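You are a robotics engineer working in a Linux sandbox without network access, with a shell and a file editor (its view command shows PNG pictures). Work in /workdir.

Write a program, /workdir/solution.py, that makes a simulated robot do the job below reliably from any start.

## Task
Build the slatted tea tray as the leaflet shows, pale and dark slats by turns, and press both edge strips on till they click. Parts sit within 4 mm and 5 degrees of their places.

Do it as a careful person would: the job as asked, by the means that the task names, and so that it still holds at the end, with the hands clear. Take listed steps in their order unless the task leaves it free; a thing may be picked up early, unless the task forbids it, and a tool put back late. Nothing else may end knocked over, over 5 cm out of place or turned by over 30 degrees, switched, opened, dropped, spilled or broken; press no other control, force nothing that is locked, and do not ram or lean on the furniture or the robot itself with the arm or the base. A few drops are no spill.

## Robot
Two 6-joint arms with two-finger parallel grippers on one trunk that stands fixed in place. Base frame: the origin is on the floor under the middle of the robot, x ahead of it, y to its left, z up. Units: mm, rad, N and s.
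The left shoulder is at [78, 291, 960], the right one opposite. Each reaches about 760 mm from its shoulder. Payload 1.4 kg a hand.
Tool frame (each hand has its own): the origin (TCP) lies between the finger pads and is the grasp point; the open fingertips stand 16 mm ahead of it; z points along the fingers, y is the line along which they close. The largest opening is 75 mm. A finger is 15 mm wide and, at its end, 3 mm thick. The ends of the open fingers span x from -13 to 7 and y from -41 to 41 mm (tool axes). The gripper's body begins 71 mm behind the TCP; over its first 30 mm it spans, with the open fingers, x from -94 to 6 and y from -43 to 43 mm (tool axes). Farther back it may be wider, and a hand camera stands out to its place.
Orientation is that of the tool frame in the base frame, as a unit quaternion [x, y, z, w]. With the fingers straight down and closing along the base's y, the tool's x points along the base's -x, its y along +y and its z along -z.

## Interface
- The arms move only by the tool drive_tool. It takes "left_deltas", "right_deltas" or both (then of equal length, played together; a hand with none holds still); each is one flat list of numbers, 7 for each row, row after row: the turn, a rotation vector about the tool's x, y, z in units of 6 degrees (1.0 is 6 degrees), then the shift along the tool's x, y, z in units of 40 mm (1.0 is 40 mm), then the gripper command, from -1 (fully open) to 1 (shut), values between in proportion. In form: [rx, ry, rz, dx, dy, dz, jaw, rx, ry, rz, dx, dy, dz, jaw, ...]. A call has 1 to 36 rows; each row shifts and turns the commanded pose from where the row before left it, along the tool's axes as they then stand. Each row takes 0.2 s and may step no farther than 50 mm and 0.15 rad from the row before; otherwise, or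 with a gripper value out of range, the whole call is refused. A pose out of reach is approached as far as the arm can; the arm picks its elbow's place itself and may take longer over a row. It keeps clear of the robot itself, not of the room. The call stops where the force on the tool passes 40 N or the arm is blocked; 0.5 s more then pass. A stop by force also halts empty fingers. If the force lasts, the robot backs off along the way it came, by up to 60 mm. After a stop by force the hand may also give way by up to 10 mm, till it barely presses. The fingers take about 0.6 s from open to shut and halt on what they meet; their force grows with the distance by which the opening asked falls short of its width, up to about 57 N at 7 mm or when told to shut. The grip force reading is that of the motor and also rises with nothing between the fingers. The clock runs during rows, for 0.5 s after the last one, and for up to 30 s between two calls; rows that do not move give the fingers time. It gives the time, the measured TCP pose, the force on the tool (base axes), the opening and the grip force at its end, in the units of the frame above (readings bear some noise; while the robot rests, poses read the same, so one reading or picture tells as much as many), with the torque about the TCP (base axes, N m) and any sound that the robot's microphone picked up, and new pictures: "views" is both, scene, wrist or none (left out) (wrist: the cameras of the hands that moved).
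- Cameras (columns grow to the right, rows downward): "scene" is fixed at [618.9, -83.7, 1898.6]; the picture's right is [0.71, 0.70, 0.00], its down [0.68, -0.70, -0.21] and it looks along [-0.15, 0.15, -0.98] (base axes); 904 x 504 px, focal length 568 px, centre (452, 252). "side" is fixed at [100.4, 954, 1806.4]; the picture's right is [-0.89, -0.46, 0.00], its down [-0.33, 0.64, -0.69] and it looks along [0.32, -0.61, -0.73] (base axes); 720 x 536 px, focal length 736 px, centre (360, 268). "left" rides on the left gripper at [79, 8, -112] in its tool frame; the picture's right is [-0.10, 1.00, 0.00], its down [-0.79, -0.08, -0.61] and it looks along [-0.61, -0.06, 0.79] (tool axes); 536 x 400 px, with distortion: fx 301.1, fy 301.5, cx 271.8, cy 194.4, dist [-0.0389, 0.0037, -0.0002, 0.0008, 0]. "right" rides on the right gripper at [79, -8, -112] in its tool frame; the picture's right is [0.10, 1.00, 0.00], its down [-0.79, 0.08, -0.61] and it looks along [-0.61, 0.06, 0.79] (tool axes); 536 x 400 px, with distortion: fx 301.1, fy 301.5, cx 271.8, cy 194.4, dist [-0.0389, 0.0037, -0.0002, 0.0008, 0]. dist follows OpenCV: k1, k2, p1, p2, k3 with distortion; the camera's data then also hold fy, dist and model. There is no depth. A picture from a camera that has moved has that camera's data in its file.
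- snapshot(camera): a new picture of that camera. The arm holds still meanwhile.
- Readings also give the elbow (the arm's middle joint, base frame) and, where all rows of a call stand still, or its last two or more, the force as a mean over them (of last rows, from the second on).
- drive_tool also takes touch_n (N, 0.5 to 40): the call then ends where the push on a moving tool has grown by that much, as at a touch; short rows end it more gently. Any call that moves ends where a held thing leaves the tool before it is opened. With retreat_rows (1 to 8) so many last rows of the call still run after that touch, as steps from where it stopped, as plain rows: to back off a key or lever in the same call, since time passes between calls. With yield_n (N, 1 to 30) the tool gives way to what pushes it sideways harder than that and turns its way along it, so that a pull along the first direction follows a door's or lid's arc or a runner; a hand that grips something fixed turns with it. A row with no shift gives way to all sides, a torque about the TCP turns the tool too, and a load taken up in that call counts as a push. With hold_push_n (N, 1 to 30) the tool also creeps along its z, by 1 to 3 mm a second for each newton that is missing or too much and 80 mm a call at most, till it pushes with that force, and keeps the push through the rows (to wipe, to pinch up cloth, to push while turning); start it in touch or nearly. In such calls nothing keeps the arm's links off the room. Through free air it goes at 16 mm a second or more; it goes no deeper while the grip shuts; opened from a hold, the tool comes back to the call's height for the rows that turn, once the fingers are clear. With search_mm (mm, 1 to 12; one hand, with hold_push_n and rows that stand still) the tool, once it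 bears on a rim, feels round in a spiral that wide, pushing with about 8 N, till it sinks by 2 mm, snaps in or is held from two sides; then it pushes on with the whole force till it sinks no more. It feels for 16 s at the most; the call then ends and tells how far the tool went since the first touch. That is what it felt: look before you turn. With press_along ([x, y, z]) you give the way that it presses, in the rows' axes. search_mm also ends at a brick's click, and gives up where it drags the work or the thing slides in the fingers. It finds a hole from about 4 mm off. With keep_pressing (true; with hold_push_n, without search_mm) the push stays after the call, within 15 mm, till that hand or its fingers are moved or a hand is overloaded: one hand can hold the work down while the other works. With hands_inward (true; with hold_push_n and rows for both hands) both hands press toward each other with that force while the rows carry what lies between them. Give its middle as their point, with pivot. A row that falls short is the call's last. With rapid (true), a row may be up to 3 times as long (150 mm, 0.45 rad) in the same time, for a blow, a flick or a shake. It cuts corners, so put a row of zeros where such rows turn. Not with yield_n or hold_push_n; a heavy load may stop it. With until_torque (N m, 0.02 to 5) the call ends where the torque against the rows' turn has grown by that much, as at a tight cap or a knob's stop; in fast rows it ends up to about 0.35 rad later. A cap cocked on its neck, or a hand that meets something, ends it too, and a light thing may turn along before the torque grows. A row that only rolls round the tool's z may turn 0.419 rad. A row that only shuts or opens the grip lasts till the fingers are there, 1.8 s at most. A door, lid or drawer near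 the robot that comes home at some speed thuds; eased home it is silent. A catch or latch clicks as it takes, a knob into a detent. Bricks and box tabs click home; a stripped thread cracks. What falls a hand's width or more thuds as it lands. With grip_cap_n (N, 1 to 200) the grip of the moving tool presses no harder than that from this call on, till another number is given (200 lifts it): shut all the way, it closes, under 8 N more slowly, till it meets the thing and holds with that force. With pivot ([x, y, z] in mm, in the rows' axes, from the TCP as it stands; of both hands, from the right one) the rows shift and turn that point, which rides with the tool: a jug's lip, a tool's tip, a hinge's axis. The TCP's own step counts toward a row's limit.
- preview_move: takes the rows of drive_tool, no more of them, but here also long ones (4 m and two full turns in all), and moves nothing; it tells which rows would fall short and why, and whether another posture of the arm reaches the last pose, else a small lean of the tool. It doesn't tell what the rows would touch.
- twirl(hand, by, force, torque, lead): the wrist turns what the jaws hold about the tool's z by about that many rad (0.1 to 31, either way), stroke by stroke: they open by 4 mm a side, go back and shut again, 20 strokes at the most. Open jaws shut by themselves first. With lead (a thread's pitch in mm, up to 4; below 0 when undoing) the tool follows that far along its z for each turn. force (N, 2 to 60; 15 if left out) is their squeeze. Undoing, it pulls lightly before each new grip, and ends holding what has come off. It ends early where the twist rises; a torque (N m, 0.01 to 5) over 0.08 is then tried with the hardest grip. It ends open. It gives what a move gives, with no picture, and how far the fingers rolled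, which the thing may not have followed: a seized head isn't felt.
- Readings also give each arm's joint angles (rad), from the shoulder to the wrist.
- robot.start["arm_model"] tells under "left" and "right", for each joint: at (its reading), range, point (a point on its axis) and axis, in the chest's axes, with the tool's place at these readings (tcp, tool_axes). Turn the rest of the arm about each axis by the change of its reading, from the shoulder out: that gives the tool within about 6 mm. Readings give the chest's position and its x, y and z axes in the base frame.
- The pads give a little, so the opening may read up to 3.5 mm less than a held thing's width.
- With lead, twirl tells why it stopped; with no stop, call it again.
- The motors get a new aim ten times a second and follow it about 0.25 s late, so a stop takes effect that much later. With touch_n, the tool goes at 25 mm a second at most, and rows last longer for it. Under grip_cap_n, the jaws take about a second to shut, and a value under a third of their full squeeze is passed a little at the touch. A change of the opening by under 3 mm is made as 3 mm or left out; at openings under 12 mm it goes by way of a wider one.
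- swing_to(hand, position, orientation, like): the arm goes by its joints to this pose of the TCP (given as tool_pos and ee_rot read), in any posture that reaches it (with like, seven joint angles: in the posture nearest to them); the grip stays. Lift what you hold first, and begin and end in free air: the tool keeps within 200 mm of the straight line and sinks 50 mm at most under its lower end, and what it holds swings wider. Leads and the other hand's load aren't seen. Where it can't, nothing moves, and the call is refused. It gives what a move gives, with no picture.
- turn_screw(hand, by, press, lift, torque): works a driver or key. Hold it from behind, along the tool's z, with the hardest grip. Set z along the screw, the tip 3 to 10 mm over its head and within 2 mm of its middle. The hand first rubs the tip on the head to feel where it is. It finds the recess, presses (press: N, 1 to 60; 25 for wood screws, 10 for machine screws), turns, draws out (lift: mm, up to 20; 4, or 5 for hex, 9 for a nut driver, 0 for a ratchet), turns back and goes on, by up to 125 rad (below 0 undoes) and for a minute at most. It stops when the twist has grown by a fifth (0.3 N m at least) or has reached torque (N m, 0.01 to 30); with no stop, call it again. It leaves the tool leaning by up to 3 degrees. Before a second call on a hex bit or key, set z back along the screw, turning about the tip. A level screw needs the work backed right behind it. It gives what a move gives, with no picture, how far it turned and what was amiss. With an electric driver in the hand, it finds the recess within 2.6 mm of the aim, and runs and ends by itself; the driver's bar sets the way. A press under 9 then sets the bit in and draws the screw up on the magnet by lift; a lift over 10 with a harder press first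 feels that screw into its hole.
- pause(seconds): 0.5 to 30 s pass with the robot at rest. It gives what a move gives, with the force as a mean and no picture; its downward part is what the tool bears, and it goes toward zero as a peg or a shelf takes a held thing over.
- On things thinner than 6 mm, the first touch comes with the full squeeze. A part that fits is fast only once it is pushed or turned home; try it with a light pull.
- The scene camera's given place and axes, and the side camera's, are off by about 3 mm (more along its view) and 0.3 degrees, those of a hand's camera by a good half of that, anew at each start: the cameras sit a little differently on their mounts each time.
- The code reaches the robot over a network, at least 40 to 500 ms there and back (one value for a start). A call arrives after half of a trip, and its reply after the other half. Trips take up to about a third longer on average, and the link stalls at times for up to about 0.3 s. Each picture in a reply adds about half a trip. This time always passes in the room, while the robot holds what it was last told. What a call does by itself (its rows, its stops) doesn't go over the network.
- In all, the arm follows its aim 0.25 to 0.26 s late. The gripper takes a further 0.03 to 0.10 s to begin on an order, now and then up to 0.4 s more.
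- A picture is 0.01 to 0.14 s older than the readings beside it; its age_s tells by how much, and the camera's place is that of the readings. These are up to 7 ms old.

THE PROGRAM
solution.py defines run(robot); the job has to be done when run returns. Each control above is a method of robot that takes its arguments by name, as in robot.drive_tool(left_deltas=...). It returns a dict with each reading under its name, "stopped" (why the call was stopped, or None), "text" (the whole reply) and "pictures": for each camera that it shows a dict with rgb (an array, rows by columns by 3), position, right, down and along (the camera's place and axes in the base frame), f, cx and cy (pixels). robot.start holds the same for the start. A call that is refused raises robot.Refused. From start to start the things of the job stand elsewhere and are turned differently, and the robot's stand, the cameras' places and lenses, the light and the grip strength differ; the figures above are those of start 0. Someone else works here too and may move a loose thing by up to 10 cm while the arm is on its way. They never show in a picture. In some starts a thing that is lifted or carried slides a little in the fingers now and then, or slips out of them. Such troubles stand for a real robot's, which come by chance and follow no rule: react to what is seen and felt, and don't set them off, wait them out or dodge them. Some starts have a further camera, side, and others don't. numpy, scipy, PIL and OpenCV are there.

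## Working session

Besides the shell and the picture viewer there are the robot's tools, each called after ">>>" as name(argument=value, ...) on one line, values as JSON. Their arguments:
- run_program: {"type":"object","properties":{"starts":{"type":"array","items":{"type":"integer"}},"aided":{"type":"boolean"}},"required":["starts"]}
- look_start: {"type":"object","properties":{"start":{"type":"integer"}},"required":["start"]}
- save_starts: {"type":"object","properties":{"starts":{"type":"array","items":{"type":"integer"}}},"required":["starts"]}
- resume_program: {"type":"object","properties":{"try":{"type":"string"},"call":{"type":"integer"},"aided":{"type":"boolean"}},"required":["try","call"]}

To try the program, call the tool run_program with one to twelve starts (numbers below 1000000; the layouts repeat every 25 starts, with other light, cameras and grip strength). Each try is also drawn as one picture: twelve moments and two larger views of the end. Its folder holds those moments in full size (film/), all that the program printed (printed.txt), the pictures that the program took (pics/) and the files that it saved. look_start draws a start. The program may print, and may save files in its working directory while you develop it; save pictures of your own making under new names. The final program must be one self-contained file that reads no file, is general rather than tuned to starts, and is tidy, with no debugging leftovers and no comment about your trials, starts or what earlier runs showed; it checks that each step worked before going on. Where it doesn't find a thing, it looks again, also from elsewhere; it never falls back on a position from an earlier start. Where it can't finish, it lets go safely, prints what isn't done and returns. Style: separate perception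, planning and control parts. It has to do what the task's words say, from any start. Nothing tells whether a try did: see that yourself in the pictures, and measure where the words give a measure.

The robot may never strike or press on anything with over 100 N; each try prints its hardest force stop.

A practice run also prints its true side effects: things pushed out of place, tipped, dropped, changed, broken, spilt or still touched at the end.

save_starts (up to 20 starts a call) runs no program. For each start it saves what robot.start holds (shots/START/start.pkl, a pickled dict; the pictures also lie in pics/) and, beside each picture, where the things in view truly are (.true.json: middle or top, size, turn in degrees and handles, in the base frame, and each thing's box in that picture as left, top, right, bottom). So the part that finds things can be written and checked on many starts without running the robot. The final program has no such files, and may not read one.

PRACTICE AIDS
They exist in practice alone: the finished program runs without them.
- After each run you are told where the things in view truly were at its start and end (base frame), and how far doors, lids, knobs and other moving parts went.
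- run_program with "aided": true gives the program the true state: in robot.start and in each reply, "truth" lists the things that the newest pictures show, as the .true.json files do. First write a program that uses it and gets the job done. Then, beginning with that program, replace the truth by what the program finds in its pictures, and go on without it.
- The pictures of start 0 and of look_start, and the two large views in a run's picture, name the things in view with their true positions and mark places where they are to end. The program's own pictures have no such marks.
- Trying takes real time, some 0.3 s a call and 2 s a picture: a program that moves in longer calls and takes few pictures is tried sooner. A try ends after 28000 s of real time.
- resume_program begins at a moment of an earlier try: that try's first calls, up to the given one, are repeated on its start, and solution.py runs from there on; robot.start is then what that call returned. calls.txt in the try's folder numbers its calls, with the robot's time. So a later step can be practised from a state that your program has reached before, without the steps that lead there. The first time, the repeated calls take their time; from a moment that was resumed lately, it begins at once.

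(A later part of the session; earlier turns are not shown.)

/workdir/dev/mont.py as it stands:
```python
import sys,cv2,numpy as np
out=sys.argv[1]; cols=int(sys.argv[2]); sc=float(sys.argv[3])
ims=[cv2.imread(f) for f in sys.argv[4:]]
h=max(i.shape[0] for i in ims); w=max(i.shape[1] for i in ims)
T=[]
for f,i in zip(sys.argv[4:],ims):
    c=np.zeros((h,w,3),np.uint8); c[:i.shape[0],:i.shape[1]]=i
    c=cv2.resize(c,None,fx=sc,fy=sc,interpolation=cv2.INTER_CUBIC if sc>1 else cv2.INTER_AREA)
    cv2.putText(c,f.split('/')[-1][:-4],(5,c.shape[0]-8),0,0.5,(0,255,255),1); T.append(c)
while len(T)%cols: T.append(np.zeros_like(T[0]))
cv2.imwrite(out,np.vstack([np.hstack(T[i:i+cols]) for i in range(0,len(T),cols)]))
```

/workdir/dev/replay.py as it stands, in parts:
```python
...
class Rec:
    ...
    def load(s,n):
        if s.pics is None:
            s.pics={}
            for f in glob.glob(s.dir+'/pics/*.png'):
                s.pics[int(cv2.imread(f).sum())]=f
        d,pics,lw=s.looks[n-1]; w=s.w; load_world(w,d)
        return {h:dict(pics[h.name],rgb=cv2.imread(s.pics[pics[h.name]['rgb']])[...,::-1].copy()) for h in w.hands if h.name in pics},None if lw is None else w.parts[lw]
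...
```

>>> run_program(starts=[38,39,40,41,43,44,46,48])

```text
start 38: the program ran to its end; ended at 984 s after 566 calls; force stops 0; side effects: none; picture: runs/032_start38/film.png
truly, at the start (base frame, mm): tea tray frame middle [564.0, -10.0, 775.0], turned -99.0 degrees; drip pan middle [575.0, 352.0, 751.0], turned 6.0 degrees; notched bearer middle [531.0, 233.0, 750.0], turned -6.0 degrees; notched bearer middle [515.0, 185.0, 750.0], turned 0.0 degrees; pale slat middle [345.0, -289.0, 746.0], turned -86.0 degrees; dark slat middle [560.0, -288.0, 746.0], turned -92.0 degrees; pale slat middle [416.0, -266.0, 746.0], turned -89.0 degrees; dark slat middle [606.0, -287.0, 746.0], turned -90.0 degrees; pale slat middle [459.0, -289.0, 746.0], turned -90.0 degrees; dark slat middle [752.0, -313.0, 746.0], turned -121.0 degrees; pale slat middle [508.0, -279.0, 746.0], turned -85.0 degrees; edge strip middle [353.0, -17.0, 746.0], turned -89.0 degrees; edge strip middle [408.0, -19.0, 746.0], turned -91.0 degrees
truly, at the end (base frame, mm): tea tray frame middle [425.0, -6.0, 775.0], turned -90.0 degrees; drip pan middle [425.0, -6.0, 763.0], turned -89.0 degrees; notched bearer middle [385.0, -5.0, 786.0], turned -90.0 degrees; notched bearer middle [465.0, -5.0, 786.0], turned -90.0 degrees; pale slat middle [425.0, -116.0, 794.0], turned 0.0 degrees; dark slat middle [425.0, -79.0, 794.0], turned 1.0 degrees; pale slat middle [424.0, 32.0, 794.0], turned 0.0 degrees; dark slat middle [424.0, -5.0, 794.0], turned 1.0 degrees; pale slat middle [424.0, -42.0, 794.0], turned 1.0 degrees; dark slat middle [424.0, 69.0, 794.0], turned -179.0 degrees; pale slat middle [424.0, 106.0, 794.0], turned 1.0 degrees; edge strip middle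 [349.0, -6.0, 807.0], turned -90.0 degrees; edge strip middle [501.0, -5.0, 807.0], turned -90.0 degrees; short upright middle [457.0, 540.0, 790.0], turned -90.0 degrees; short upright middle [457.0, 480.0, 790.0], turned -90.0 degrees; short upright middle [457.0, 600.0, 790.0], turned -90.0 degrees
The tray is built.
END cpu 128 wall 1069 12 seated 2 clicked

start 39: the program ran to its end; ended at 395 s after 204 calls; force stops 0; side effects: tt pan is still touched; picture: runs/032_start39/film.png
truly, at the start (base frame, mm): tea tray frame middle [582.0, 18.0, 775.0], turned 96.0 degrees; drip pan middle [542.0, 400.0, 751.0], turned 4.0 degrees; notched bearer middle [500.0, 285.0, 750.0], turned 5.0 degrees; notched bearer middle [476.0, 222.0, 750.0], turned 7.0 degrees; pale slat middle [353.0, -239.0, 746.0], turned -98.0 degrees; dark slat middle [566.0, -251.0, 746.0], turned -91.0 degrees; pale slat middle [415.0, -258.0, 746.0], turned -92.0 degrees; dark slat middle [617.0, -261.0, 746.0], turned -95.0 degrees; pale slat middle [462.0, -231.0, 746.0], turned -89.0 degrees; dark slat middle [774.0, -185.0, 746.0], turned -173.0 degrees; pale slat middle [522.0, -240.0, 746.0], turned -91.0 degrees; edge strip middle [359.0, 34.0, 746.0], turned -90.0 degrees; edge strip middle [408.0, 28.0, 746.0], turned -90.0 degrees
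truly, at the end (base frame, mm): tea tray frame middle [499.0, 16.0, 775.0], turned 90.0 degrees; drip pan middle [483.0, 52.0, 852.0], turned -89.0 degrees; notched bearer middle [500.0, 285.0, 750.0], turned 5.0 degrees; notched bearer middle [476.0, 222.0, 750.0], turned 7.0 degrees; pale slat middle [353.0, -239.0, 746.0], turned -98.0 degrees; dark slat middle [566.0, -251.0, 746.0], turned -91.0 degrees; pale slat middle [415.0, -258.0, 746.0], turned -92.0 degrees; dark slat middle [617.0, -261.0, 746.0], turned -95.0 degrees; pale slat middle [462.0, -231.0, 746.0], turned -89.0 degrees; dark slat middle [774.0, -185.0, 746.0], turned -173.0 degrees; pale slat middle [522.0, -240.0, 746.0], turned -91.0 degrees; edge strip middle [318.0, 17.0, 746.0], turned -90.0 degrees; edge strip middle [366.0, 15.0, 746.0], turned -90.0 degrees; leaflet middle [835.0, 112.0, 873.0], turned -89.0 degrees
Setback: left arm: the edge strip slipped out
Setback: left arm: the edge strip slipped out
Setback: the frame is not where it was
Setback: left arm: stopped in row 1 (left hand): the arm was blocked; the commanded pose is now the measured one
Setback: left arm: stopped in row 3 (left hand): the arm was blocked; the commanded pose is now the measured one
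Setback: left arm: stopped in row 4 (left hand): the arm was blocked; the commanded pose is now the measured one
Setback: left arm: stopped in row 4 (left hand): the arm was blocked; the commanded pose is now the measured one
Setback: there is no room to lay the drip pan down
Setback: there is no room to lay the drip pan down
Not done: 1 x drip pan not in place; 2 x bearer not in place; 4 x pale slat not in place; 3 x dark slat not in place; 2 x edge strip not in place
END cpu 62 wall 433 0 seated 0 clicked

start 40: the program ran to its end; ended at 897 s after 557 calls; force stops 0; side effects: none; picture: runs/032_start40/film.png
truly, at the start (base frame, mm): tea tray frame middle [543.0, 47.0, 775.0], turned -90.0 degrees; drip pan middle [495.0, 392.0, 751.0], turned 5.0 degrees; notched bearer middle [552.0, 271.0, 750.0], turned -2.0 degrees; notched bearer middle [470.0, 227.0, 750.0], turned 0.0 degrees; pale slat middle [335.0, -194.0, 746.0], turned 68.0 degrees; dark slat middle [557.0, -207.0, 746.0], turned -89.0 degrees; pale slat middle [404.0, -244.0, 746.0], turned -90.0 degrees; dark slat middle [606.0, -213.0, 746.0], turned -86.0 degrees; pale slat middle [451.0, -275.0, 746.0], turned -88.0 degrees; dark slat middle [721.0, -233.0, 746.0], turned -170.0 degrees; pale slat middle [507.0, -230.0, 746.0], turned -91.0 degrees; edge strip middle [345.0, 49.0, 746.0], turned -91.0 degrees; edge strip middle [411.0, 45.0, 746.0], turned -90.0 degrees
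truly, at the end (base frame, mm): tea tray frame middle [430.0, 44.0, 775.0], turned -88.0 degrees; drip pan middle [429.0, 44.0, 763.0], turned -88.0 degrees; notched bearer middle [470.0, 44.0, 786.0], turned -88.0 degrees; notched bearer middle [389.0, 42.0, 786.0], turned -89.0 degrees; pale slat middle [432.0, -67.0, 794.0], turned 2.0 degrees; dark slat middle [430.0, -31.0, 794.0], turned 2.0 degrees; pale slat middle [427.0, 80.0, 794.0], turned -178.0 degrees; dark slat middle [428.0, 43.0, 794.0], turned 2.0 degrees; pale slat middle [429.0, 7.0, 794.0], turned 2.0 degrees; dark slat middle [427.0, 117.0, 794.0], turned -179.0 degrees; pale slat middle [425.0, 154.0, 794.0], turned -178.0 degrees; edge strip middle [354.0, 42.0, 807.0], turned -89.0 degrees; edge strip middle [506.0, 46.0, 807.0], turned -88.0 degrees; short upright middle [457.0, 530.0, 790.0], turned -90.0 degrees; short upright middle [457.0, 590.0, 790.0], turned -90.0 degrees; short upright middle [457.0, 650.0, 790.0], turned -90.0 degrees
The tray is built.
END cpu 133 wall 1063 12 seated 2 clicked

start 41: the program ran to its end; ended at 942 s after 575 calls; force stops 0; side effects: none; picture: runs/032_start41/film.png
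truly, at the start (base frame, mm): tea tray frame middle [554.0, 51.0, 775.0], turned -90.0 degrees; drip pan middle [489.0, 390.0, 751.0], turned 7.0 degrees; notched bearer middle [475.0, 268.0, 750.0], turned 2.0 degrees; notched bearer middle [515.0, 235.0, 750.0], turned 0.0 degrees; pale slat middle [340.0, -177.0, 746.0], turned -109.0 degrees; dark slat middle [557.0, -234.0, 746.0], turned -90.0 degrees; pale slat middle [407.0, -276.0, 746.0], turned -90.0 degrees; dark slat middle [665.0, -177.0, 746.0], turned 142.0 degrees; pale slat middle [453.0, -191.0, 746.0], turned -90.0 degrees; dark slat middle [720.0, -312.0, 746.0], turned 44.0 degrees; pale slat middle [498.0, -213.0, 746.0], turned -94.0 degrees; edge strip middle [335.0, 78.0, 746.0], turned -91.0 degrees; edge strip middle [388.0, 61.0, 746.0], turned -87.0 degrees; short upright middle [457.0, 530.0, 790.0], turned -90.0 degrees; short upright middle [457.0, 590.0, 790.0], turned -90.0 degrees; tall upright middle [553.0, 530.0, 826.0], turned -90.0 degrees
truly, at the end (base frame, mm): tea tray frame middle [434.0, 47.0, 775.0], turned -90.0 degrees; drip pan middle [436.0, 48.0, 763.0], turned -90.0 degrees; notched bearer middle [394.0, 47.0, 786.0], turned -90.0 degrees; notched bearer middle [474.0, 47.0, 786.0], turned -90.0 degrees; pale slat middle [434.0, -64.0, 794.0], turned -180.0 degrees; dark slat middle [433.0, -27.0, 794.0], turned 1.0 degrees; pale slat middle [433.0, 10.0, 794.0], turned 0.0 degrees; dark slat middle [434.0, 47.0, 794.0], turned -180.0 degrees; pale slat middle [433.0, 84.0, 794.0], turned -180.0 degrees; dark slat middle [433.0, 121.0, 794.0], turned 0.0 degrees; pale slat middle [434.0, 158.0, 794.0], turned -180.0 degrees; edge strip middle [510.0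, 48.0, 807.0], turned -90.0 degrees; edge strip middle [358.0, 47.0, 807.0], turned -90.0 degrees; short upright middle [457.0, 530.0, 790.0], turned -90.0 degrees; short upright middle [457.0, 590.0, 790.0], turned -90.0 degrees; short upright middle [457.0, 650.0, 790.0], turned -90.0 degrees
Setback: right arm: the dark slat slipped out
The tray is built.
END cpu 142 wall 1111 12 seated 2 clicked

start 43: the program ran to its end; ended at 4 s after 1 calls; force stops 0; side effects: none; picture: runs/032_start43/film.png
truly, at the start (base frame, mm): tea tray frame middle [543.0, 148.0, 775.0], turned -91.0 degrees; drip pan middle [454.0, 504.0, 751.0], turned 0.0 degrees; notched bearer middle [520.0, 399.0, 750.0], turned 1.0 degrees; notched bearer middle [555.0, 341.0, 750.0], turned -8.0 degrees; pale slat middle [337.0, -125.0, 746.0], turned -63.0 degrees; dark slat middle [550.0, -165.0, 746.0], turned -89.0 degrees; pale slat middle [407.0, -138.0, 746.0], turned -89.0 degrees; dark slat middle [609.0, -134.0, 746.0], turned -94.0 degrees; pale slat middle [453.0, -147.0, 746.0], turned -87.0 degrees; dark slat middle [686.0, -50.0, 746.0], turned -75.0 degrees; pale slat middle [497.0, -142.0, 746.0], turned -88.0 degrees; edge strip middle [343.0, 117.0, 746.0], turned -95.0 degrees; edge strip middle [411.0, 145.0, 746.0], turned -90.0 degrees
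truly, at the end (base frame, mm): tea tray frame middle [543.0, 148.0, 775.0], turned -91.0 degrees; drip pan middle [454.0, 504.0, 751.0], turned 0.0 degrees; notched bearer middle [520.0, 399.0, 750.0], turned 1.0 degrees; notched bearer middle [555.0, 341.0, 750.0], turned -8.0 degrees; pale slat middle [337.0, -125.0, 746.0], turned -63.0 degrees; dark slat middle [550.0, -165.0, 746.0], turned -89.0 degrees; pale slat middle [407.0, -138.0, 746.0], turned -89.0 degrees; dark slat middle [609.0, -134.0, 746.0], turned -94.0 degrees; pale slat middle [453.0, -147.0, 746.0], turned -87.0 degrees; dark slat middle [686.0, -50.0, 746.0], turned -75.0 degrees; pale slat middle [497.0, -142.0, 746.0], turned -88.0 degrees; edge strip middle [343.0, 117.0, 746.0], turned -95.0 degrees; edge strip middle [411.0, 145.0, 746.0], turned -90.0 degrees
Setback: the left arm cannot reach
Setback: the left arm cannot reach
Setback: the left arm cannot reach
Setback: the left arm cannot reach
Setback: the left arm cannot reach
Setback: the left arm cannot reach
Setback: the left arm cannot reach
Setback: the left arm cannot reach
Setback: the left arm cannot reach
Not done: 1 x drip pan not in place; 2 x bearer not in place; 4 x pale slat not in place; 3 x dark slat not in place; 2 x edge strip not in place
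END cpu 1 wall 4 0 seated 0 clicked

start 44: the program ran to its end; ended at 1102 s after 617 calls; force stops 0; side effects: none; picture: runs/032_start44/film.png
truly, at the start (base frame, mm): tea tray frame middle [586.0, 83.0, 775.0], turned -98.0 degrees; drip pan middle [498.0, 433.0, 751.0], turned 5.0 degrees; notched bearer middle [491.0, 325.0, 750.0], turned 0.0 degrees; notched bearer middle [507.0, 286.0, 750.0], turned -3.0 degrees; pale slat middle [345.0, -226.0, 746.0], turned 77.0 degrees; dark slat middle [556.0, -230.0, 746.0], turned -84.0 degrees; pale slat middle [407.0, -211.0, 746.0], turned -91.0 degrees; dark slat middle [639.0, -218.0, 746.0], turned -82.0 degrees; pale slat middle [450.0, -203.0, 746.0], turned -89.0 degrees; dark slat middle [752.0, -222.0, 746.0], turned -164.0 degrees; pale slat middle [507.0, -180.0, 746.0], turned -91.0 degrees; edge strip middle [349.0, 86.0, 746.0], turned -97.0 degrees; edge strip middle [431.0, 104.0, 746.0], turned 89.0 degrees
truly, at the end (base frame, mm): tea tray frame middle [430.0, 69.0, 775.0], turned -91.0 degrees; drip pan middle [430.0, 70.0, 763.0], turned -91.0 degrees; notched bearer middle [390.0, 69.0, 786.0], turned -91.0 degrees; notched bearer middle [470.0, 68.0, 786.0], turned -91.0 degrees; pale slat middle [429.0, 32.0, 794.0], turned 0.0 degrees; dark slat middle [428.0, -6.0, 794.0], turned -1.0 degrees; pale slat middle [428.0, -42.0, 794.0], turned 179.0 degrees; dark slat middle [429.0, 68.0, 794.0], turned 180.0 degrees; pale slat middle [429.0, 106.0, 794.0], turned 179.0 degrees; dark slat middle [429.0, 143.0, 794.0], turned 179.0 degrees; pale slat middle [430.0, 180.0, 794.0], turned 179.0 degrees; edge strip middle [506.0, 68.0, 807.0], turned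 -91.0 degrees; edge strip middle [354.0, 69.0, 807.0], turned 90.0 degrees; short upright middle [457.0, 580.0, 790.0], turned -90.0 degrees; tall upright middle [553.0, 580.0, 826.0], turned -90.0 degrees; slotted block middle [505.0, 640.0, 750.0], turned -90.0 degrees
Setback: the frame is not where it was
Setback: right arm: the dark slat slipped out
The tray is built.
END cpu 158 wall 1258 12 seated 2 clicked

start 46: the program ran to its end; ended at 950 s after 565 calls; force stops 0; side effects: none; picture: runs/032_start46/film.png
truly, at the start (base frame, mm): tea tray frame middle [551.0, 47.0, 775.0], turned -85.0 degrees; drip pan middle [493.0, 392.0, 751.0], turned -5.0 degrees; notched bearer middle [509.0, 268.0, 750.0], turned -2.0 degrees; notched bearer middle [515.0, 235.0, 750.0], turned 0.0 degrees; pale slat middle [335.0, -219.0, 746.0], turned -67.0 degrees; dark slat middle [566.0, -228.0, 746.0], turned -76.0 degrees; pale slat middle [406.0, -232.0, 746.0], turned -88.0 degrees; dark slat middle [650.0, -249.0, 746.0], turned 97.0 degrees; pale slat middle [457.0, -280.0, 746.0], turned -87.0 degrees; dark slat middle [764.0, -219.0, 746.0], turned 98.0 degrees; pale slat middle [505.0, -260.0, 746.0], turned -94.0 degrees; edge strip middle [340.0, 57.0, 746.0], turned -90.0 degrees; edge strip middle [403.0, 62.0, 746.0], turned -90.0 degrees
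truly, at the end (base frame, mm): tea tray frame middle [432.0, 42.0, 775.0], turned -89.0 degrees; drip pan middle [432.0, 41.0, 763.0], turned -89.0 degrees; notched bearer middle [392.0, 41.0, 786.0], turned -89.0 degrees; notched bearer middle [472.0, 43.0, 786.0], turned -89.0 degrees; pale slat middle [432.0, 79.0, 794.0], turned 1.0 degrees; dark slat middle [431.0, 42.0, 794.0], turned 2.0 degrees; pale slat middle [432.0, 5.0, 794.0], turned 1.0 degrees; dark slat middle [432.0, -32.0, 794.0], turned -178.0 degrees; pale slat middle [429.0, 153.0, 794.0], turned 1.0 degrees; dark slat middle [431.0, 116.0, 794.0], turned -179.0 degrees; pale slat middle [435.0, -69.0, 794.0], turned -179.0 degrees; edge strip middle [508.0, 43.0, 807.0], turned -89.0 degrees; edge strip middle [356.0, 40.0, 807.0], turned -89.0 degrees; short upright middle [457.0, 530.0, 790.0], turned -90.0 degrees; short upright middle [457.0, 590.0, 790.0], turned -90.0 degrees; short upright middle [457.0, 650.0, 790.0], turned -90.0 degrees
The tray is built.
END cpu 143 wall 1076 12 seated 2 clicked

start 48: the program ran to its end; ended at 970 s after 596 calls; force stops 0; side effects: cs short1 tipped; cs short2 tipped; cs tall tipped; cs short2 was pushed out of place; cs tall was pushed out of place; cs short1 was pushed out of place; picture: runs/032_start48/film.png
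truly, at the start (base frame, mm): tea tray frame middle [568.0, 89.0, 775.0], turned -98.0 degrees; drip pan middle [576.0, 436.0, 751.0], turned 2.0 degrees; notched bearer middle [565.0, 330.0, 750.0], turned -179.0 degrees; notched bearer middle [548.0, 289.0, 750.0], turned 0.0 degrees; pale slat middle [349.0, -174.0, 746.0], turned -104.0 degrees; dark slat middle [558.0, -205.0, 746.0], turned -86.0 degrees; pale slat middle [410.0, -203.0, 746.0], turned -91.0 degrees; dark slat middle [607.0, -177.0, 746.0], turned -91.0 degrees; pale slat middle [464.0, -180.0, 746.0], turned -88.0 degrees; dark slat middle [725.0, -179.0, 746.0], turned -28.0 degrees; pale slat middle [507.0, -180.0, 746.0], turned -91.0 degrees; edge strip middle [349.0, 167.0, 746.0], turned -92.0 degrees; edge strip middle [408.0, 111.0, 746.0], turned -89.0 degrees
truly, at the end (base frame, mm): tea tray frame middle [429.0, 87.0, 775.0], turned -89.0 degrees; drip pan middle [430.0, 87.0, 763.0], turned -89.0 degrees; notched bearer middle [389.0, 87.0, 786.0], turned 91.0 degrees; notched bearer middle [469.0, 87.0, 786.0], turned -89.0 degrees; pale slat middle [429.0, 50.0, 794.0], turned 179.0 degrees; dark slat middle [429.0, 13.0, 794.0], turned 0.0 degrees; pale slat middle [429.0, -24.0, 794.0], turned 180.0 degrees; dark slat middle [430.0, 87.0, 794.0], turned -180.0 degrees; pale slat middle [427.0, 124.0, 794.0], turned -180.0 degrees; dark slat middle [427.0, 161.0, 794.0], turned 0.0 degrees; pale slat middle [427.0, 198.0, 794.0], turned -180.0 degrees; edge strip middle [505.0, 88.0, 807.0], turned -89.0 degrees; edge strip middle [353.0, 86.0, 807.0], turned -89.0 degrees; short upright middle [450.0, 622.0, 777.0], turned -87.0 degrees; short upright middle [448.0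, 676.0, 788.0], turned -90.0 degrees; short upright middle [456.0, 714.0, 791.0], turned -90.0 degrees
The tray is built.
END cpu 142 wall 1136 12 seated 2 clicked
```

```bash
cd /workdir && head -12 runs/032_start43/trace.txt | cut -c1-400; python3 - <<'EOF'
import pickle,numpy as np
np.set_printoptions(precision=3,suppress=True,linewidth=200)
st,_,_=pickle.load(open('/workdir/runs/032_start43/looks.pkl','rb'))
for k,v in st.items():
    if k not in('pictures','text','arm_model'): print(k,v)
print(st['arm_model']['left'])
st,_,_=pickle.load(open('/workdir/runs/032_start44/looks.pkl','rb'))
print(st['arm_model']['left'])
EOF
```

```text
   0.0 #0  survey
   0.0 #0   MISHAP the left arm cannot reach
   0.0 #0  recover
   0.0 #0   MISHAP the left arm cannot reach
   0.0 #0  recover
   0.0 #0   MISHAP the left arm cannot reach
   0.0 #0  recover
   0.0 #0   MISHAP the left arm cannot reach
   0.0 #0  recover
   0.0 #0   MISHAP the left arm cannot reach
   0.0 #0  recover
   0.0 #0   MISHAP the left arm cannot reach
stopped None
t 0.0
left_tool_pos [305.8, 251.2, 1032.9]
left_ee_rot [0.0, 1.0, 0.001, 0.004]
left_wrist_force [0.1, 0.6, 0.4]
left_ft_torque [0.01, 0.01, -0.01]
left_opening 74.9
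left_gripper_force 0.1
left_joint angles [0.169, 0.096, 0.0, 1.513, 1.525, 1.574, 0.169]
left_elbow [105.0, 292.0, 1223.0]
right_tool_pos [287.4, -421.7, 974.8]
right_ee_rot [0.001, 1.0, -0.006, -0.001]
right_wrist_force [0.1, 0.0, -0.5]
right_ft_torque [-0.05, 0.01, 0.01]
right_opening 74.9
right_gripper_force 0.0
right_joint angles [-0.415, 0.093, 0.0, 1.749, 1.297, 1.581, -0.414]
right_elbow [101.0, -317.8, 1223.1]
chest position [0.1, -0.1, 959.8]
chest axes [[1.0, 0.0, 0.0], [0.0, 1.0, 0.0], [0.0, 0.0, 1.0]]
{'at': [0.16912, 0.09599, 0.0, 1.51337, 1.52612, 1.57394, 0.16912], 'range': [[-2.58309, 3.01942], [-1.53589, 2.05949], [0.0, 0.0], [0.03491, 3.05433], [-1.53589, 1.53589], [0.03491, 3.10669], [-2.05949, 2.05949]], 'point': [[60.0, 300.0, -40.9], [79.7, 296.6, 0.0], [79.7, 296.6, 0.0], [104.7, 292.3, 262.8], [348.3, 250.7, 313.3], [387.7, 244.1, 239.5], [349.0, 250.8, 204.0]], 'axis': [[0.0, 0.0, -1.0], [0.1683, 0.9857, 0.0], [0.0, 0.0, 0.0], [0.1683, 0.9857, 0.0], [0.1683, 0.9857, 0.0], [0.9857, -0.1683, 0.0061], [-0.0065, -0.0021, 1.0]], 'slides': [False, False, False, False, False, False, False], 'tcp': [305.8, 251.1, 72.7], 'tool_axes': [[-1.0, 0.0, -0.0065], [0.0, 1.0, 0.0021], [0.0065, 0.0021, -1.0]]}
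{'at': [0.47508, 0.16074, 0.0, 1.55038, 1.42995, 1.57464, 0.47229], 'range': [[-2.58309, 3.01942], [-1.53589, 2.05949], [0.0, 0.0], [0.03491, 3.05433], [-1.53589, 1.53589], [0.03491, 3.10669], [-2.05949, 2.05949]], 'point': [[60.0, 300.0, -40.9], [77.8, 290.8, 0.0], [77.8, 290.8, 0.0], [115.3, 271.5, 260.6], [338.5, 156.7, 285.8], [373.7, 138.7, 211.8], [338.7, 156.8, 176.5]], 'axis': [[0.0, 0.0, -1.0], [0.4574, 0.8893, 0.0], [0.0, 0.0, 0.0], [0.4574, 0.8893, 0.0], [0.4574, 0.8893, 0.0], [0.8893, -0.4574, 0.0006], [-0.0023, -0.0031, 1.0]], 'slides': [False, False, False, False, False, False, False], 'tcp': [295.0, 157.4, 45.4], 'tool_axes': [[-1.0, 0.0028, -0.0023], [0.0028, 1.0, 0.0031], [0.0023, 0.0031, -1.0]]}
```

```bash
cd /workdir && python3 dev/summ.py 032_start39 | cut -c1-260; python3 dev/summ.py 032_start48 | cut -c1-200 | head -12
```

```text
== 032_start39
L1 survey | 72s c10 in0 w0 lk1-6 
L20 strip(350 29|89) left off0 p10 ->(310 12|-90) plNone | 33s c12 in0 w0 lk7-10  SLID [0 0 -3] [-0 2 -0.] 2s
L40 strip(400 23|89) left off0 p10 ->(358 10|-90) plNone | 19s c7 in0 w0 lk11-12  !left arm: the edge strip slipped out
L53 recover | 11s c5 in0 w0 lk 
L61 strip(400 25|-93) left off0 p10 ->(358 11|-90) plNone | 27s c7 in0 w0 lk13-14  !left arm: the edge strip slipped out
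L74 recover | 11s c5 in0 w0 lk 
L82 strip(399 27|-93) left off0 p10 ->(358 10|-90) plNone | 37s c13 in0 w0 lk15-18 
L102 pull_frame (490 11|-90) | 36s c12 in0 w0 lk19-20 
L117 pan(535 393|3) left off0 p30 ->(491 10 752|-90) pl0 | 64s c22 in1 w2 lk21-27  SLID [-16 0 0.] [0 -4. -0] 4s FAILED27 !the frame is not where it was
L153 recover | 15s c7 in0 w0 lk28-28  FAILED28 !left arm: stopped in row 1 (left hand): the arm was b
L165 recover | 16s c9 in0 w0 lk29-29  SLID [4 -0 1.] [-0 5 -0] 2s !left arm: stopped in row 3 (left hand): the arm was b
L180 recover | 18s c10 in0 w0 lk30-30  SLID [-3 0 2] [-0 17 0] 1s !left arm: stopped in row 4 (left hand): the arm was b
L196 recover | 29s c13 in0 w0 lk31-31  SLID [-3 -0 2] [0. 19 0] 0s !left arm: stopped in row 4 (left hand): the arm was b !there is no room to lay the drip pan down !there is no room to lay the drip pan down
== 032_start48
L1 survey | 68s c10 in0 w0 lk1-6 
L20 strip(409 105|-89) left off0 p15 ->(364 598|105) plNone | 36s c13 in0 w0 lk7-10  FAILED9
L39 pull_frame (487 82|90) | 26s c10 in0 w0 lk11-12 
L52 pan(577 430|2) left off8 p15 ->(495 82 752|-89) pl0 | 48s c21 in1 w0 lk13-18  seat[1.5 0.8 -2.8 1.5 0.6 -0.]
L82 strip(350 162|87) left off0 p15 ->(508 382|0) plNone | 29s c14 in0 w0 lk19-22 
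L103 pull_frame (419 81|90) | 21s c11 in0 w0 lk23-24 
L117 bearer(549 284|-0) left off0 p10 ->(470 81 775|-89) pl0 | 39s c19 in1 w0 lk25-30 
L146 bearer(564 324|0) left off0 p10 ->(390 81 775|-89) pl1 | 45s c20 in1 w0 lk31-36  SLID [1 -0 2] [-0 0 -0] 3s
L177 pale slat(411 -210|-91) right off0 p10 ->(431 -29 788|0) pl0 | 42s c18 in1 w0 lk37-42 
L205 pale slat(348 -180|75) right off0 p10 ->(430 44 788|0) pl1 | 53s c21 in1 w2 lk43-48 
L238 pale slat(464 -186|-88) right off0 p30 ->(430 118 788|0) pl2 | 47s c18 in1 w1 lk49-54 
```

View /workdir/runs/032_start48/film.png

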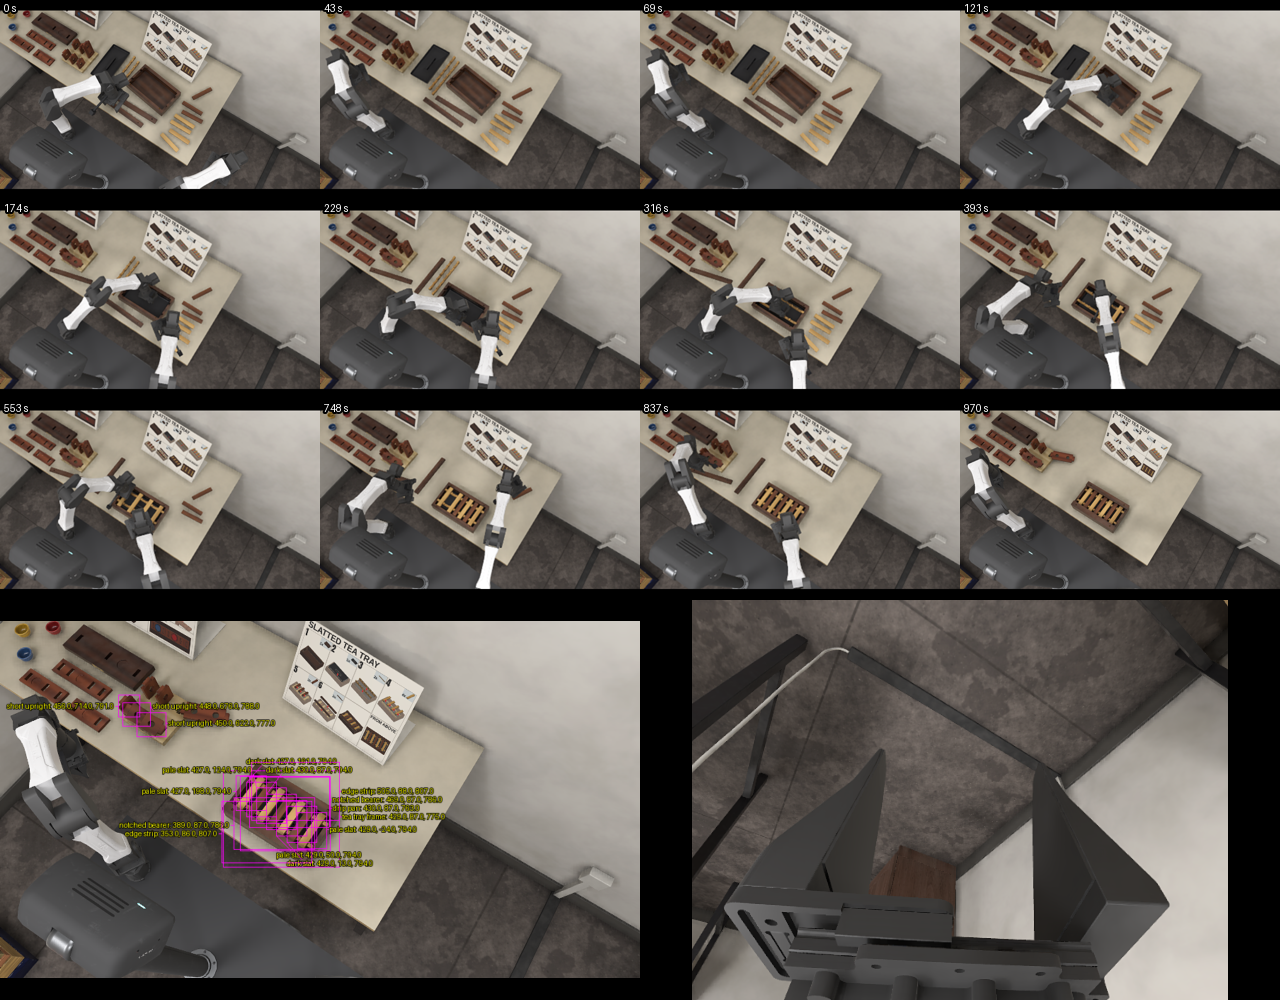

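```bash
cd /workdir && grep -A16 "carry_out edge strip(36" runs/032_start48/trace.txt | cut -c1-170; sed -n 20,40p runs/032_start48/trace.txt | cut -c1-170; ls runs/032_start48/film; python3 - <<'EOF'
import json,glob
for f in glob.glob('/workdir/shots/23/pics/*scene*.true.json')+glob.glob('/workdir/shots/23/pics/*side*.true.json'):
    d=json.load(open(f))
    for t in (d if isinstance(d,list) else d.get('things',d)):
        if 'slat' not in t['name']: print(t['name'],t.get('centre'),t.get('size'))
EOF
```

```text
 829.4 #499  carry_out edge strip(364.0 596.4 740.0|104.7) left off0 p10 open48 ->(354.5 80.9 800.8|-89.4) pl1 c0.0/0.0
 837.2 #500   . l [364.7 593.1 844.9] e [-0.4 -1.1  1. ] [ 0.1 -0.1 -0.4] F [0.1 0.4 1. ] o47.9 
 837.2 #502   LOOK 92 ok l[0.4 0.9 1. ][-0.1  0.1  0. ] M86 
 839.6 #503   . l [366.  595.1 781.7] e [0.7 0.9 3.9] [-0.1 -0.2 -0.3] F [0.1 0.7 1.7] o47.9 
 839.6 #505   LOOK 93 ok l[ 0.3 -0.1 -0.6][0.  0.1 0. ] M85 
 840.6 #506   . l [364.1 593.3 778.2] e [ 0.2 -0.3  3.4] [-0.3 -0.2 -0.4] F [-3.2 -4.1  0.5] o47.9 
 841.4 #507   . l [364.  594.6 777.5] e [-0.2 -0.2  3.3] [-0.2 -0.2 -0.4] F [ 0.1 -0.4  1.4] o47.9 
 842.8 #508   . l [364.8 595.1 761.4] e [0.4 0.3 3.2] [-0.1 -0.5 -0.3] F [ 4.   2.5 -0.4] o47.9 
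 843.9 #509   . l [364.7 595.2 755.7] e [0.6 0.2 7.7] [-0.1 -0.3 -0.3] F [ 0.6 -0.5  1.7] o48.1 
 843.9 #509   tool left [ 0.   0.  -0.4]
 844.7 #510   . l [364.8 595.2 756.3] e [0.6 0.3 4.3] [-0.1 -0.3 -0.3] F [0.2 0.9 1.3] o47.9 
 846.1 #511   . l [364.5 595.1 756.3] e [0.4 0.1 4.3] [-0.1 -0.2 -0.1] F [-1.5 -2.7  0. ] o29.2 
 848.0 #512   . r [ 213.6 -149.5  931.9] e [5.4 2.3 1.9] [ 0.2 -0.3 -0. ] F [0.8 2.4 0.6] o74.5 
 859.2 #514   . l [353.6  84.7 846.9] e [-1.3  0.7 -0.8] [0.2 0.4 0.5] F [ 1.9 -1.9 -0.4] o29.2 [-1.5 -2.5 26.  -1.6  0.7 33.8]
 859.2 #517   tool left [ 0.  -0.1  0. ]
 859.2 #517   LOOK 94 ok l[0.  0.4 0.3][-0.1  0.1 -0.1] r[0.3 0.3 0.1][-0.   0.1 -0. ] grip[-0.2 -0.   0.4][ 0.3  0.2 -0.3] off[-2.3 -1.4 26.5 -2.4  0.3 32.9] M85 fr87 ed
 862.5 #518   . l [356.2  82.5 841.7] e [0.5 0.  3. ] [0.2 0.1 0.6] F [-0.9  1.5  0.2] o29.2 [ 0.9  0.9 21.   0.7  2.5 29. ]
  68.7 #19  carry_out edge strip(409.2 105.5 740.0|-89.2) left off0 p15 open48 ->(364.0 598.0 740.0|105.0) plNone c0.0/0.0
  77.1 #20   . l [407.7 110.5 844.4] e [-1.6  1.8  1. ] [0.1 0.1 0.8] F [-1.5  1.1  1.1] o48.1 
  77.1 #22   LOOK 7 ok l[2.8 0.4 0.9][ 0.1  0.1 -0.1] M100 fr96 pa72
  80.0 #23   . l [410.2 108.1 781.5] e [ 1.  -0.5  3.6] [-0.  -0.1  0.1] F [0.7 0.  1.2] o48.1 
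  80.0 #25   LOOK 8 ok l[ 0.2 -0.2 -0.4][-0.  0.  0.] M98 fr98
  81.3 #26   . l [410.2 108.4 778.4] e [2.2 0.5 3.1] [-0.3 -0.2  0.2] F [ 0.4 -0.3  3.2] o48.1 
  82.7 #27   . l [409.5 107.2 763.1] e [ 1.5 -0.7  3.8] [-0.3 -0.2  0. ] F [-0.3 -0.5  1.2] o48.1 
  83.5 #28   . l [408.8 107.1 762.3] e [ 1.  -1.9  4. ] [-0.4 -0.5 -0. ] F [ 0.2 -0.7  1.3] o48.1 
  84.6 #29   . l [408.6 107.9 758.5] e [ 0.8 -0.9 10.3] [-0.3 -0.4 -0.1] F [-1.4  0.7  4.8] o48.1 
  84.6 #29   tool left [0.  0.  1.2]
  85.4 #30   . l [408.7 107.6 757.9] e [ 0.9 -1.   4.5] [-0.5 -0.4 -0.1] F [ 0.2 -0.1  0. ] o48.1 
  86.8 #31   . l [407.6 108.1 757.4] e [-0.2 -0.4  4. ] [-0.2 -0.1  0.2] F [-1.1  0.5  2.5] o29.2 
  97.5 #33   . l [364.  593.2 843.4] e [-0.7 -2.5 -0.6] [-0.2  0.1 -0.3] F [ 1.3  0.1 -1.2] o29.2 
  97.5 #35   LOOK 9 FAILED l[0. 0. 0.][0. 0. 0.] grip[ 0.3 -0.7  0.2][ 0.1 -0.9 -0.3] M100 ed100
 100.0 #36   . l [364.9 594.5 767.3] e [ 0.3 -0.7  2. ] [-0.  -0.  -0.1] F [ 0.4 -0.2 -0.4] o29.2 
 101.3 #37   . l [364.  594.4 759. ] e [-0.7 -1.   4.1] [-0.2 -0.   0. ] F [-0.4 -1.6  2.8] o29.2 
 103.1 #38   . l [364.4 594.1 759.4] e [-0.3 -1.3  4.5] [-0.2 -0.  -0.1] F [1.  0.  0.5] o40.1 
 105.1 #39   . l [362.6 592.8 838.3] e [-1.9 -1.3 -5.2] [-0.2  0.3  0.1] F [ 5.3  4.9 -1.9] o40.1 
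 105.1 #41   LOOK 10 ok l[0.2 1.2 3.2][-0.2  0.2  0.1] M85 
 105.1 #41  pull_frame (487.0 82.7 740.0|90.0)
 117.1 #43   . l [491.5  94.9 845.4] e [0.9 0.7 1.5] [-0.3 -0.2  0.7] F [ 1.  -0.3  0.4] o40.1 
00_0s.png
01_43s.png
02_69s.png
03_121s.png
04_174s.png
05_229s.png
06_316s.png
07_393s.png
08_553s.png
09_748s.png
10_837s.png
11_970s.png
tea tray frame [568.0, 89.0, 775.0] [300.0, 182.0, 70.0]
drip pan [576.0, 436.0, 751.0] [268.0, 138.0, 23.0]
notched bearer [565.0, 330.0, 750.0] [286.0, 12.0, 20.0]
notched bearer [548.0, 289.0, 750.0] [286.0, 12.0, 20.0]
edge strip [349.0, 167.0, 746.0] [300.0, 30.0, 12.0]
edge strip [408.0, 111.0, 746.0] [300.0, 30.0, 12.0]
tea tray frame [568.0, 89.0, 775.0] [300.0, 182.0, 70.0]
drip pan [576.0, 436.0, 751.0] [268.0, 138.0, 23.0]
notched bearer [565.0, 330.0, 750.0] [286.0, 12.0, 20.0]
notched bearer [548.0, 289.0, 750.0] [286.0, 12.0, 20.0]
edge strip [349.0, 167.0, 746.0] [300.0, 30.0, 12.0]
edge strip [408.0, 111.0, 746.0] [300.0, 30.0, 12.0]
```

```bash
cd /workdir && sed -n 117,166p runs/032_start39/trace.txt | cut -c1-200
```

```text
 250.6 #111  carry_out drip pan(535.4 393.5 740.0|3.4) left off0 p30 open28 ->(491.3 10.1 752.0|-90.3) pl0 c0.0/0.0
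 258.2 #112   . l [528.3 396.  845.5] e [-0.8  0.6  1.9] [ 0.1 -0.   0.4] F [-0.1  1.1  0.2] o28.2 
 258.2 #113   LOOK 21 ok l[ 1.9  1.6 -0.9][ 0.  -0.1 -0. ] M100 
 260.9 #114   . l [531.9 395.7 793.7] e [1.8 1.9 3.7] [ 0.1 -0.3  0.3] F [-0.6 -0.2  1.1] o28.2 
 260.9 #115   LOOK 22 ok l[ 0.2 -0.1 -0.5][-0.  -0.2 -0.1] M100 
 262.3 #116   . l [530.6 393.4 789. ] e [1.7 0.9 1.9] [ 0.  -0.   0.2] F [-1.5 -0.4  0.8] o28.2 
 264.0 #117   . l [531.1 393.1 765.2] e [2.1 0.6 3.6] [-0.  -0.1  0.3] F [ 0.3 -0.3 -0.2] o28.2 
 265.4 #118   . l [533.1 393.8 759.9] e [4.2 1.8 8.9] [ 0.1 -0.6  0.3] F [-1.7  0.   4.5] o28.1 
 266.3 #119   . l [533.2 393.7 760.3] e [4.4 1.6 4.3] [ 0.1 -0.7  0.2] F [-2.4  0.1  1.1] o28.1 
 267.8 #120   . l [533.4 393.7 760.3] e [4.6 1.6 4.3] [ 0.1 -0.8  0.2] F [2.  1.  1.4] o11.6 
 271.5 #121   . r [ 346.5 -223.4  930.3] e [ 0.7 -0.5 -0.1] [-0.3 -0.2  0.1] F [ 1.8  1.2 -0.5] o74.9 
 277.9 #122   . l [489.4  14.5 847.5] e [-1.9  3.  -3.1] [0.6 0.7 0.7] F [-3.4  1.6 -2.2] o11.6 [-0.7 -4.1 72.5 -0.8 -0.2 77.9]
 277.9 #125   tool left [ 0.  -0.2  0. ]
 277.9 #125   LOOK 23 ok l[ 1.  -3.2 -0.2][ 0.2 -0.1  0.1] r[0.4 0.3 1.1][0.1 0.1 0.1] grip[-0.6 -0.1  0.6][0.5 0.3 0.2] off[-0.9 -5.5 72.7 -1.  -2.9 77.2] M97 fr92 dr97
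 281.8 #126   . l [489.7  13.  833. ] e [-1.3  2.7 -2.8] [1.  0.9 0.3] F [-1.8  1.8 -1.1] o11.6 [ 1.  -1.4 58.7  0.9 -1.9 63.8]
 282.8 #127   . l [492.   10.9 831.9] e [ 0.5  2.2 -1.3] [0.7 0.4 0.3] F [10.1 -4.9 -0.1] o11.6 [ 3.4  1.4 55.8  3.2  0.4 64.7]
 283.7 #128   . l [490.2  11.7 828.7] e [-1.   2.1 -2.5] [ 0.7  0.4 -0. ] F [ 4.3 -2.  -0.6] o11.6 [ 2.6 -0.2 52.8  2.5 -2.  61.3]
 283.7 #131   LOOK 24 ok l[-0.9 -0.6  0.3][-0.  -0.   0.1] r[0. 0. 0.][ 0. -0. -0.] grip[0.3 0.1 0.1][-0.1  0.1  0.1] off[ 4.   0.4 52.3  3.9 -2.1 60.1] M96 fr92 dr96
 283.7 #131   _work_in  
 288.4 #132    . l [489.4   7.3 806.5] e [-2.  -1.7 12.6] [-0.9  0.6 -0.1] F [-1.4  1.4  2.8] o11.6 [ 8.3 -1.  26.9  7.8 -2.7 43.1]
 288.4 #132    follow 
 292.4 #133     . l [490.7   9.  801.3] e [-2.3 -4.9  7.4] [-1.7  0.9 -0.3] F [-1.6  0.8  2.4] o11.6 [ 6.9 -0.1 20.1  6.2 -1.1 39.6]
 293.7 #134    . l [491.2   9.8 801.6] e [-1.6 -8.7 11.6] [-3.1  0.8 -0.2] F [-1.1  0.1  1.8] o11.6 [ 6.   0.4 21.3  5.4 -0.5 39.1]
 293.7 #134    follow 
 297.7 #135     . l [491.4  15.8 788.8] e [-2.  -7.3 -1.2] [-1.2  0.4 -0.3] F [ 8.7 -4.5 -1. ] o11.6 [-1.   0.4 12.8 -1.1  0.3 21.6]
 299.2 #136    . l [491.7  15.9 782.6] e [-2.  -5.5  5.1] [-1.1  0.3 -0.3] F [ 1.8 -1.2  0.6] o11.6 [-1.1  0.5  6.9 -1.2  0.7 15.2]
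 300.5 #137    . l [492.4  16.6 780.1] e [-1.  -4.1  9. ] [-0.7  0.2 -0.2] F [-10.6   2.4   3.2] o11.6 [-1.9  1.1  5.3 -2.   1.6 11.8]
 300.5 #140   LOOK 25 ok l[-0.  -0.3  0.4][-0.4  0.3  0.4] r[ 0.1 -0.1  0.2][-0. -0.  0.] grip[ 0.1 -0.3  0. ][-0.2 -2.5 -0.3] off[-1.2  1.9 -0.5 -1.7  0.9 16.2] M95 fr95 dr95
 306.0 #141   . l [490.   17.8 836.5] e [ -3.9  -0.3 -14. ] [ 0.1  1.5 -0.2] F [ 1.8 -1.1 -3. ] o11.6 [-3.4 -2.2 59.2 -3.6 -1.5 70.4]
 306.0 #144   SLID [-16.6   0.2   0. ] [ 0.5 -4.  -0.6] 4.0s
 306.0 #144   LOOK 26 ok l[-1.3 -0.5  2.3][ 0.2  0.1 -0.1] r[ 0.   0.1 -0. ][ 0. -0.  0.] grip[ 1.4  0.5 -0.5][-0.   0.7  0.5] off[-5.7 -1.1 41.9 -8.4 -0.6 79.9] M95 fr91 dr95*
 311.6 #145   . l [487.9  10.8 836.2] e [-6.1  4.  -9.1] [1.  2.2 0.1] F [ 2.2 -0.5 -1.4] o11.6 [-4.3 -5.7 55.7 -4.7 -1.4 70. ] room5/4 q [ 28.1  69.2   0.   28.7  76.   64.9 -58.9]
 313.0 #146   . l [498.4   1.8 845.8] e [ 3.8 -0.6  3.6] [-0.6 -0.4  0.2] F [-0.6  0.8 -0.5] o11.6 [ 5.1  7.6 63.2  4.5  8.9 81.6] room4/3 q [ 28.7  69.3   0.   26.7  74.5  65.8 -59. ]
 314.8 #147   . l [492.5   5.6 824. ] e [ 3.   1.8 -4.8] [ 0.3 -0.2 -0.2] F [-7.2  4.6 -1.1] o11.6 [ 0.2  2.  47.5  0.1  1.5 54.2] room3/2 q [ 29.1  72.6   0.   24.4  76.4  67.1 -59.4]
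 314.8 #151   LOOK 27 FAILED l[6.  0.6 1.6][-0.3  0.1 -0. ] r[0.1 0.  0. ][-0.  0.  0.] grip[-2.8 -0.2  0.7][-0.2  0.6 -0.4] off[ 3.5  8.5 50.4  3.3  7.6 60.6] M48 fr82 dr48* pa28 da62
 314.8 #151   MISHAP the frame is not where it was
 314.8 #151  recover
 318.3 #152   . l [499.8   3.5 831.1] e [ 3.3 -0.   1.8] [ 0.  -0.9  0.1] F [-10.2   5.9   0.1] o11.6 [ 2.6 10.2 52.8  2.4  9.5 63. ] room3/3 q [ 28.9  71.4   0.   25.4  74.4  67.4 -59.6]
 319.6 #153   . l [491.    8.6 844. ] e [ -3.6   2.  -11.2] [ 1.   1.9 -0.1] F [ 4.1 -3.1 -1.7] o11.6 [-3.   0.8 68.2 -3.1 -0.1 73.6] room3/1 q [ 28.9  71.3   0.   22.4  79.6  67.4 -59.7]
 320.5 #154   . r [ 345.3 -224.1  928.4] e [-0.2 -0.2 -0.3] [-0.1 -0.   0. ] F [0.3 0.1 0.4] o74.9 
 321.4 #155   . r [ 345.3 -224.4  928.3] e [ 0.  -0.3 -0.1] [-0.   0.  -0.1] F [4.5 0.8 2. ] o74.9 
 321.4 #155   put_down left
 323.2 #156    . l [479.5  26.1 864.7] e [ 8.3 -6.7 16. ] [-1.8 -3.3 -0.4] F [-10.1   3.9   0.9] o11.6 [-20.1  -9.2  87.4 -20.3 -11.3  95.7]
 323.2 #160    LOOK 28 FAILED l[ 0.2 -0.   0.2][ 0.1  0.1 -0.1] grip[ 0. -1. -1.][-0.9  0.7 -0.2] off[-22.9 -15.9  84.1 -23.1 -18.4  94.3] M97 dr97 da1
 327.4 #161    . l [463.5  37.9 821. ] e [-8.6  4.3 52.7] [-0.4  1.8  1.1] F [-0.4  1.6 21.7] o11.9 [-32.5 -31.   46.7 -32.5 -25.7  49.3]
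 329.3 #162    . l [472.5  31.  814.6] e [-6.3  0.5 87.3] [-2.4  2.3  3.1] F [-7.3  5.3 31.8] o12.2 [-24.8 -24.2  36.3 -25.2 -13.9  46.4]
 330.1 #163     TEXT t: 330.1 | left_tool_pos: [485.7, 42.9, 821.8] | left_joint angles: [0.468, 1.026, 0.0, 0.92, 1.098, 1.127, -1.011] | left joints allow a turn about the tool's z of: [1.047, -3.14
 330.1 #163     MISHAP left arm: stopped in row 1 (left hand): the arm was blocked; the commanded pose is now the measured one
 330.1 #163  recover
 331.0 #164   . l [471.3  30.6 821.9] e [ 0.2 -0.1  0.2] [ 0.1 -0.1  0. ] F [ 5.5 -1.9  3.5] o11.6 [-23.8 -27.7  41.3 -24.6 -13.7  55.9]
```

```bash
cd /workdir && python3 dev/mont.py /tmp/m.png 1 0.75 runs/032_start39/look025.jpg runs/032_start39/look027.jpg; sed -n 145,152p runs/032_start39/calls.txt; python3 - <<'EOF'
import json,glob,numpy as np
fs=sorted(glob.glob('/workdir/runs/032_start39/pics/*left*.json'))
for f in fs[-12:]:
    d=json.load(open(f)); print(f.split('/')[-1],np.round(d['position'],1),d.get('age_s'))
EOF
```

```text
145 311.6 s drive_tool
146 313.0 s drive_tool
147 314.8 s drive_tool
148 315.0 s snapshot
149 315.3 s snapshot
150 315.6 s snapshot
151 315.9 s snapshot
152 318.3 s drive_tool
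179_left.json [527.6 131.7 900.7] 0.031
180_left.json [527.7 131.7 900.6] 0.039
187_left.json [509.6 156.2 938.6] 0.024
188_left.json [510.  156.  943.4] 0.043
189_left.json [508.7 156.7 939.7] 0.028
190_left.json [504.4 158.8 932.9] 0.037
200_left.json [502.7 175.1 910.9] 0.015
201_left.json [502.7 175.1 910.9] 0.034
213_left.json [504.6 190.4 903.3] 0.014
214_left.json [504.6 190.4 903.3] 0.023
227_left.json [503.  206.5 862.2] 0.025
228_left.json [503.  206.5 862.1] 0.034
```

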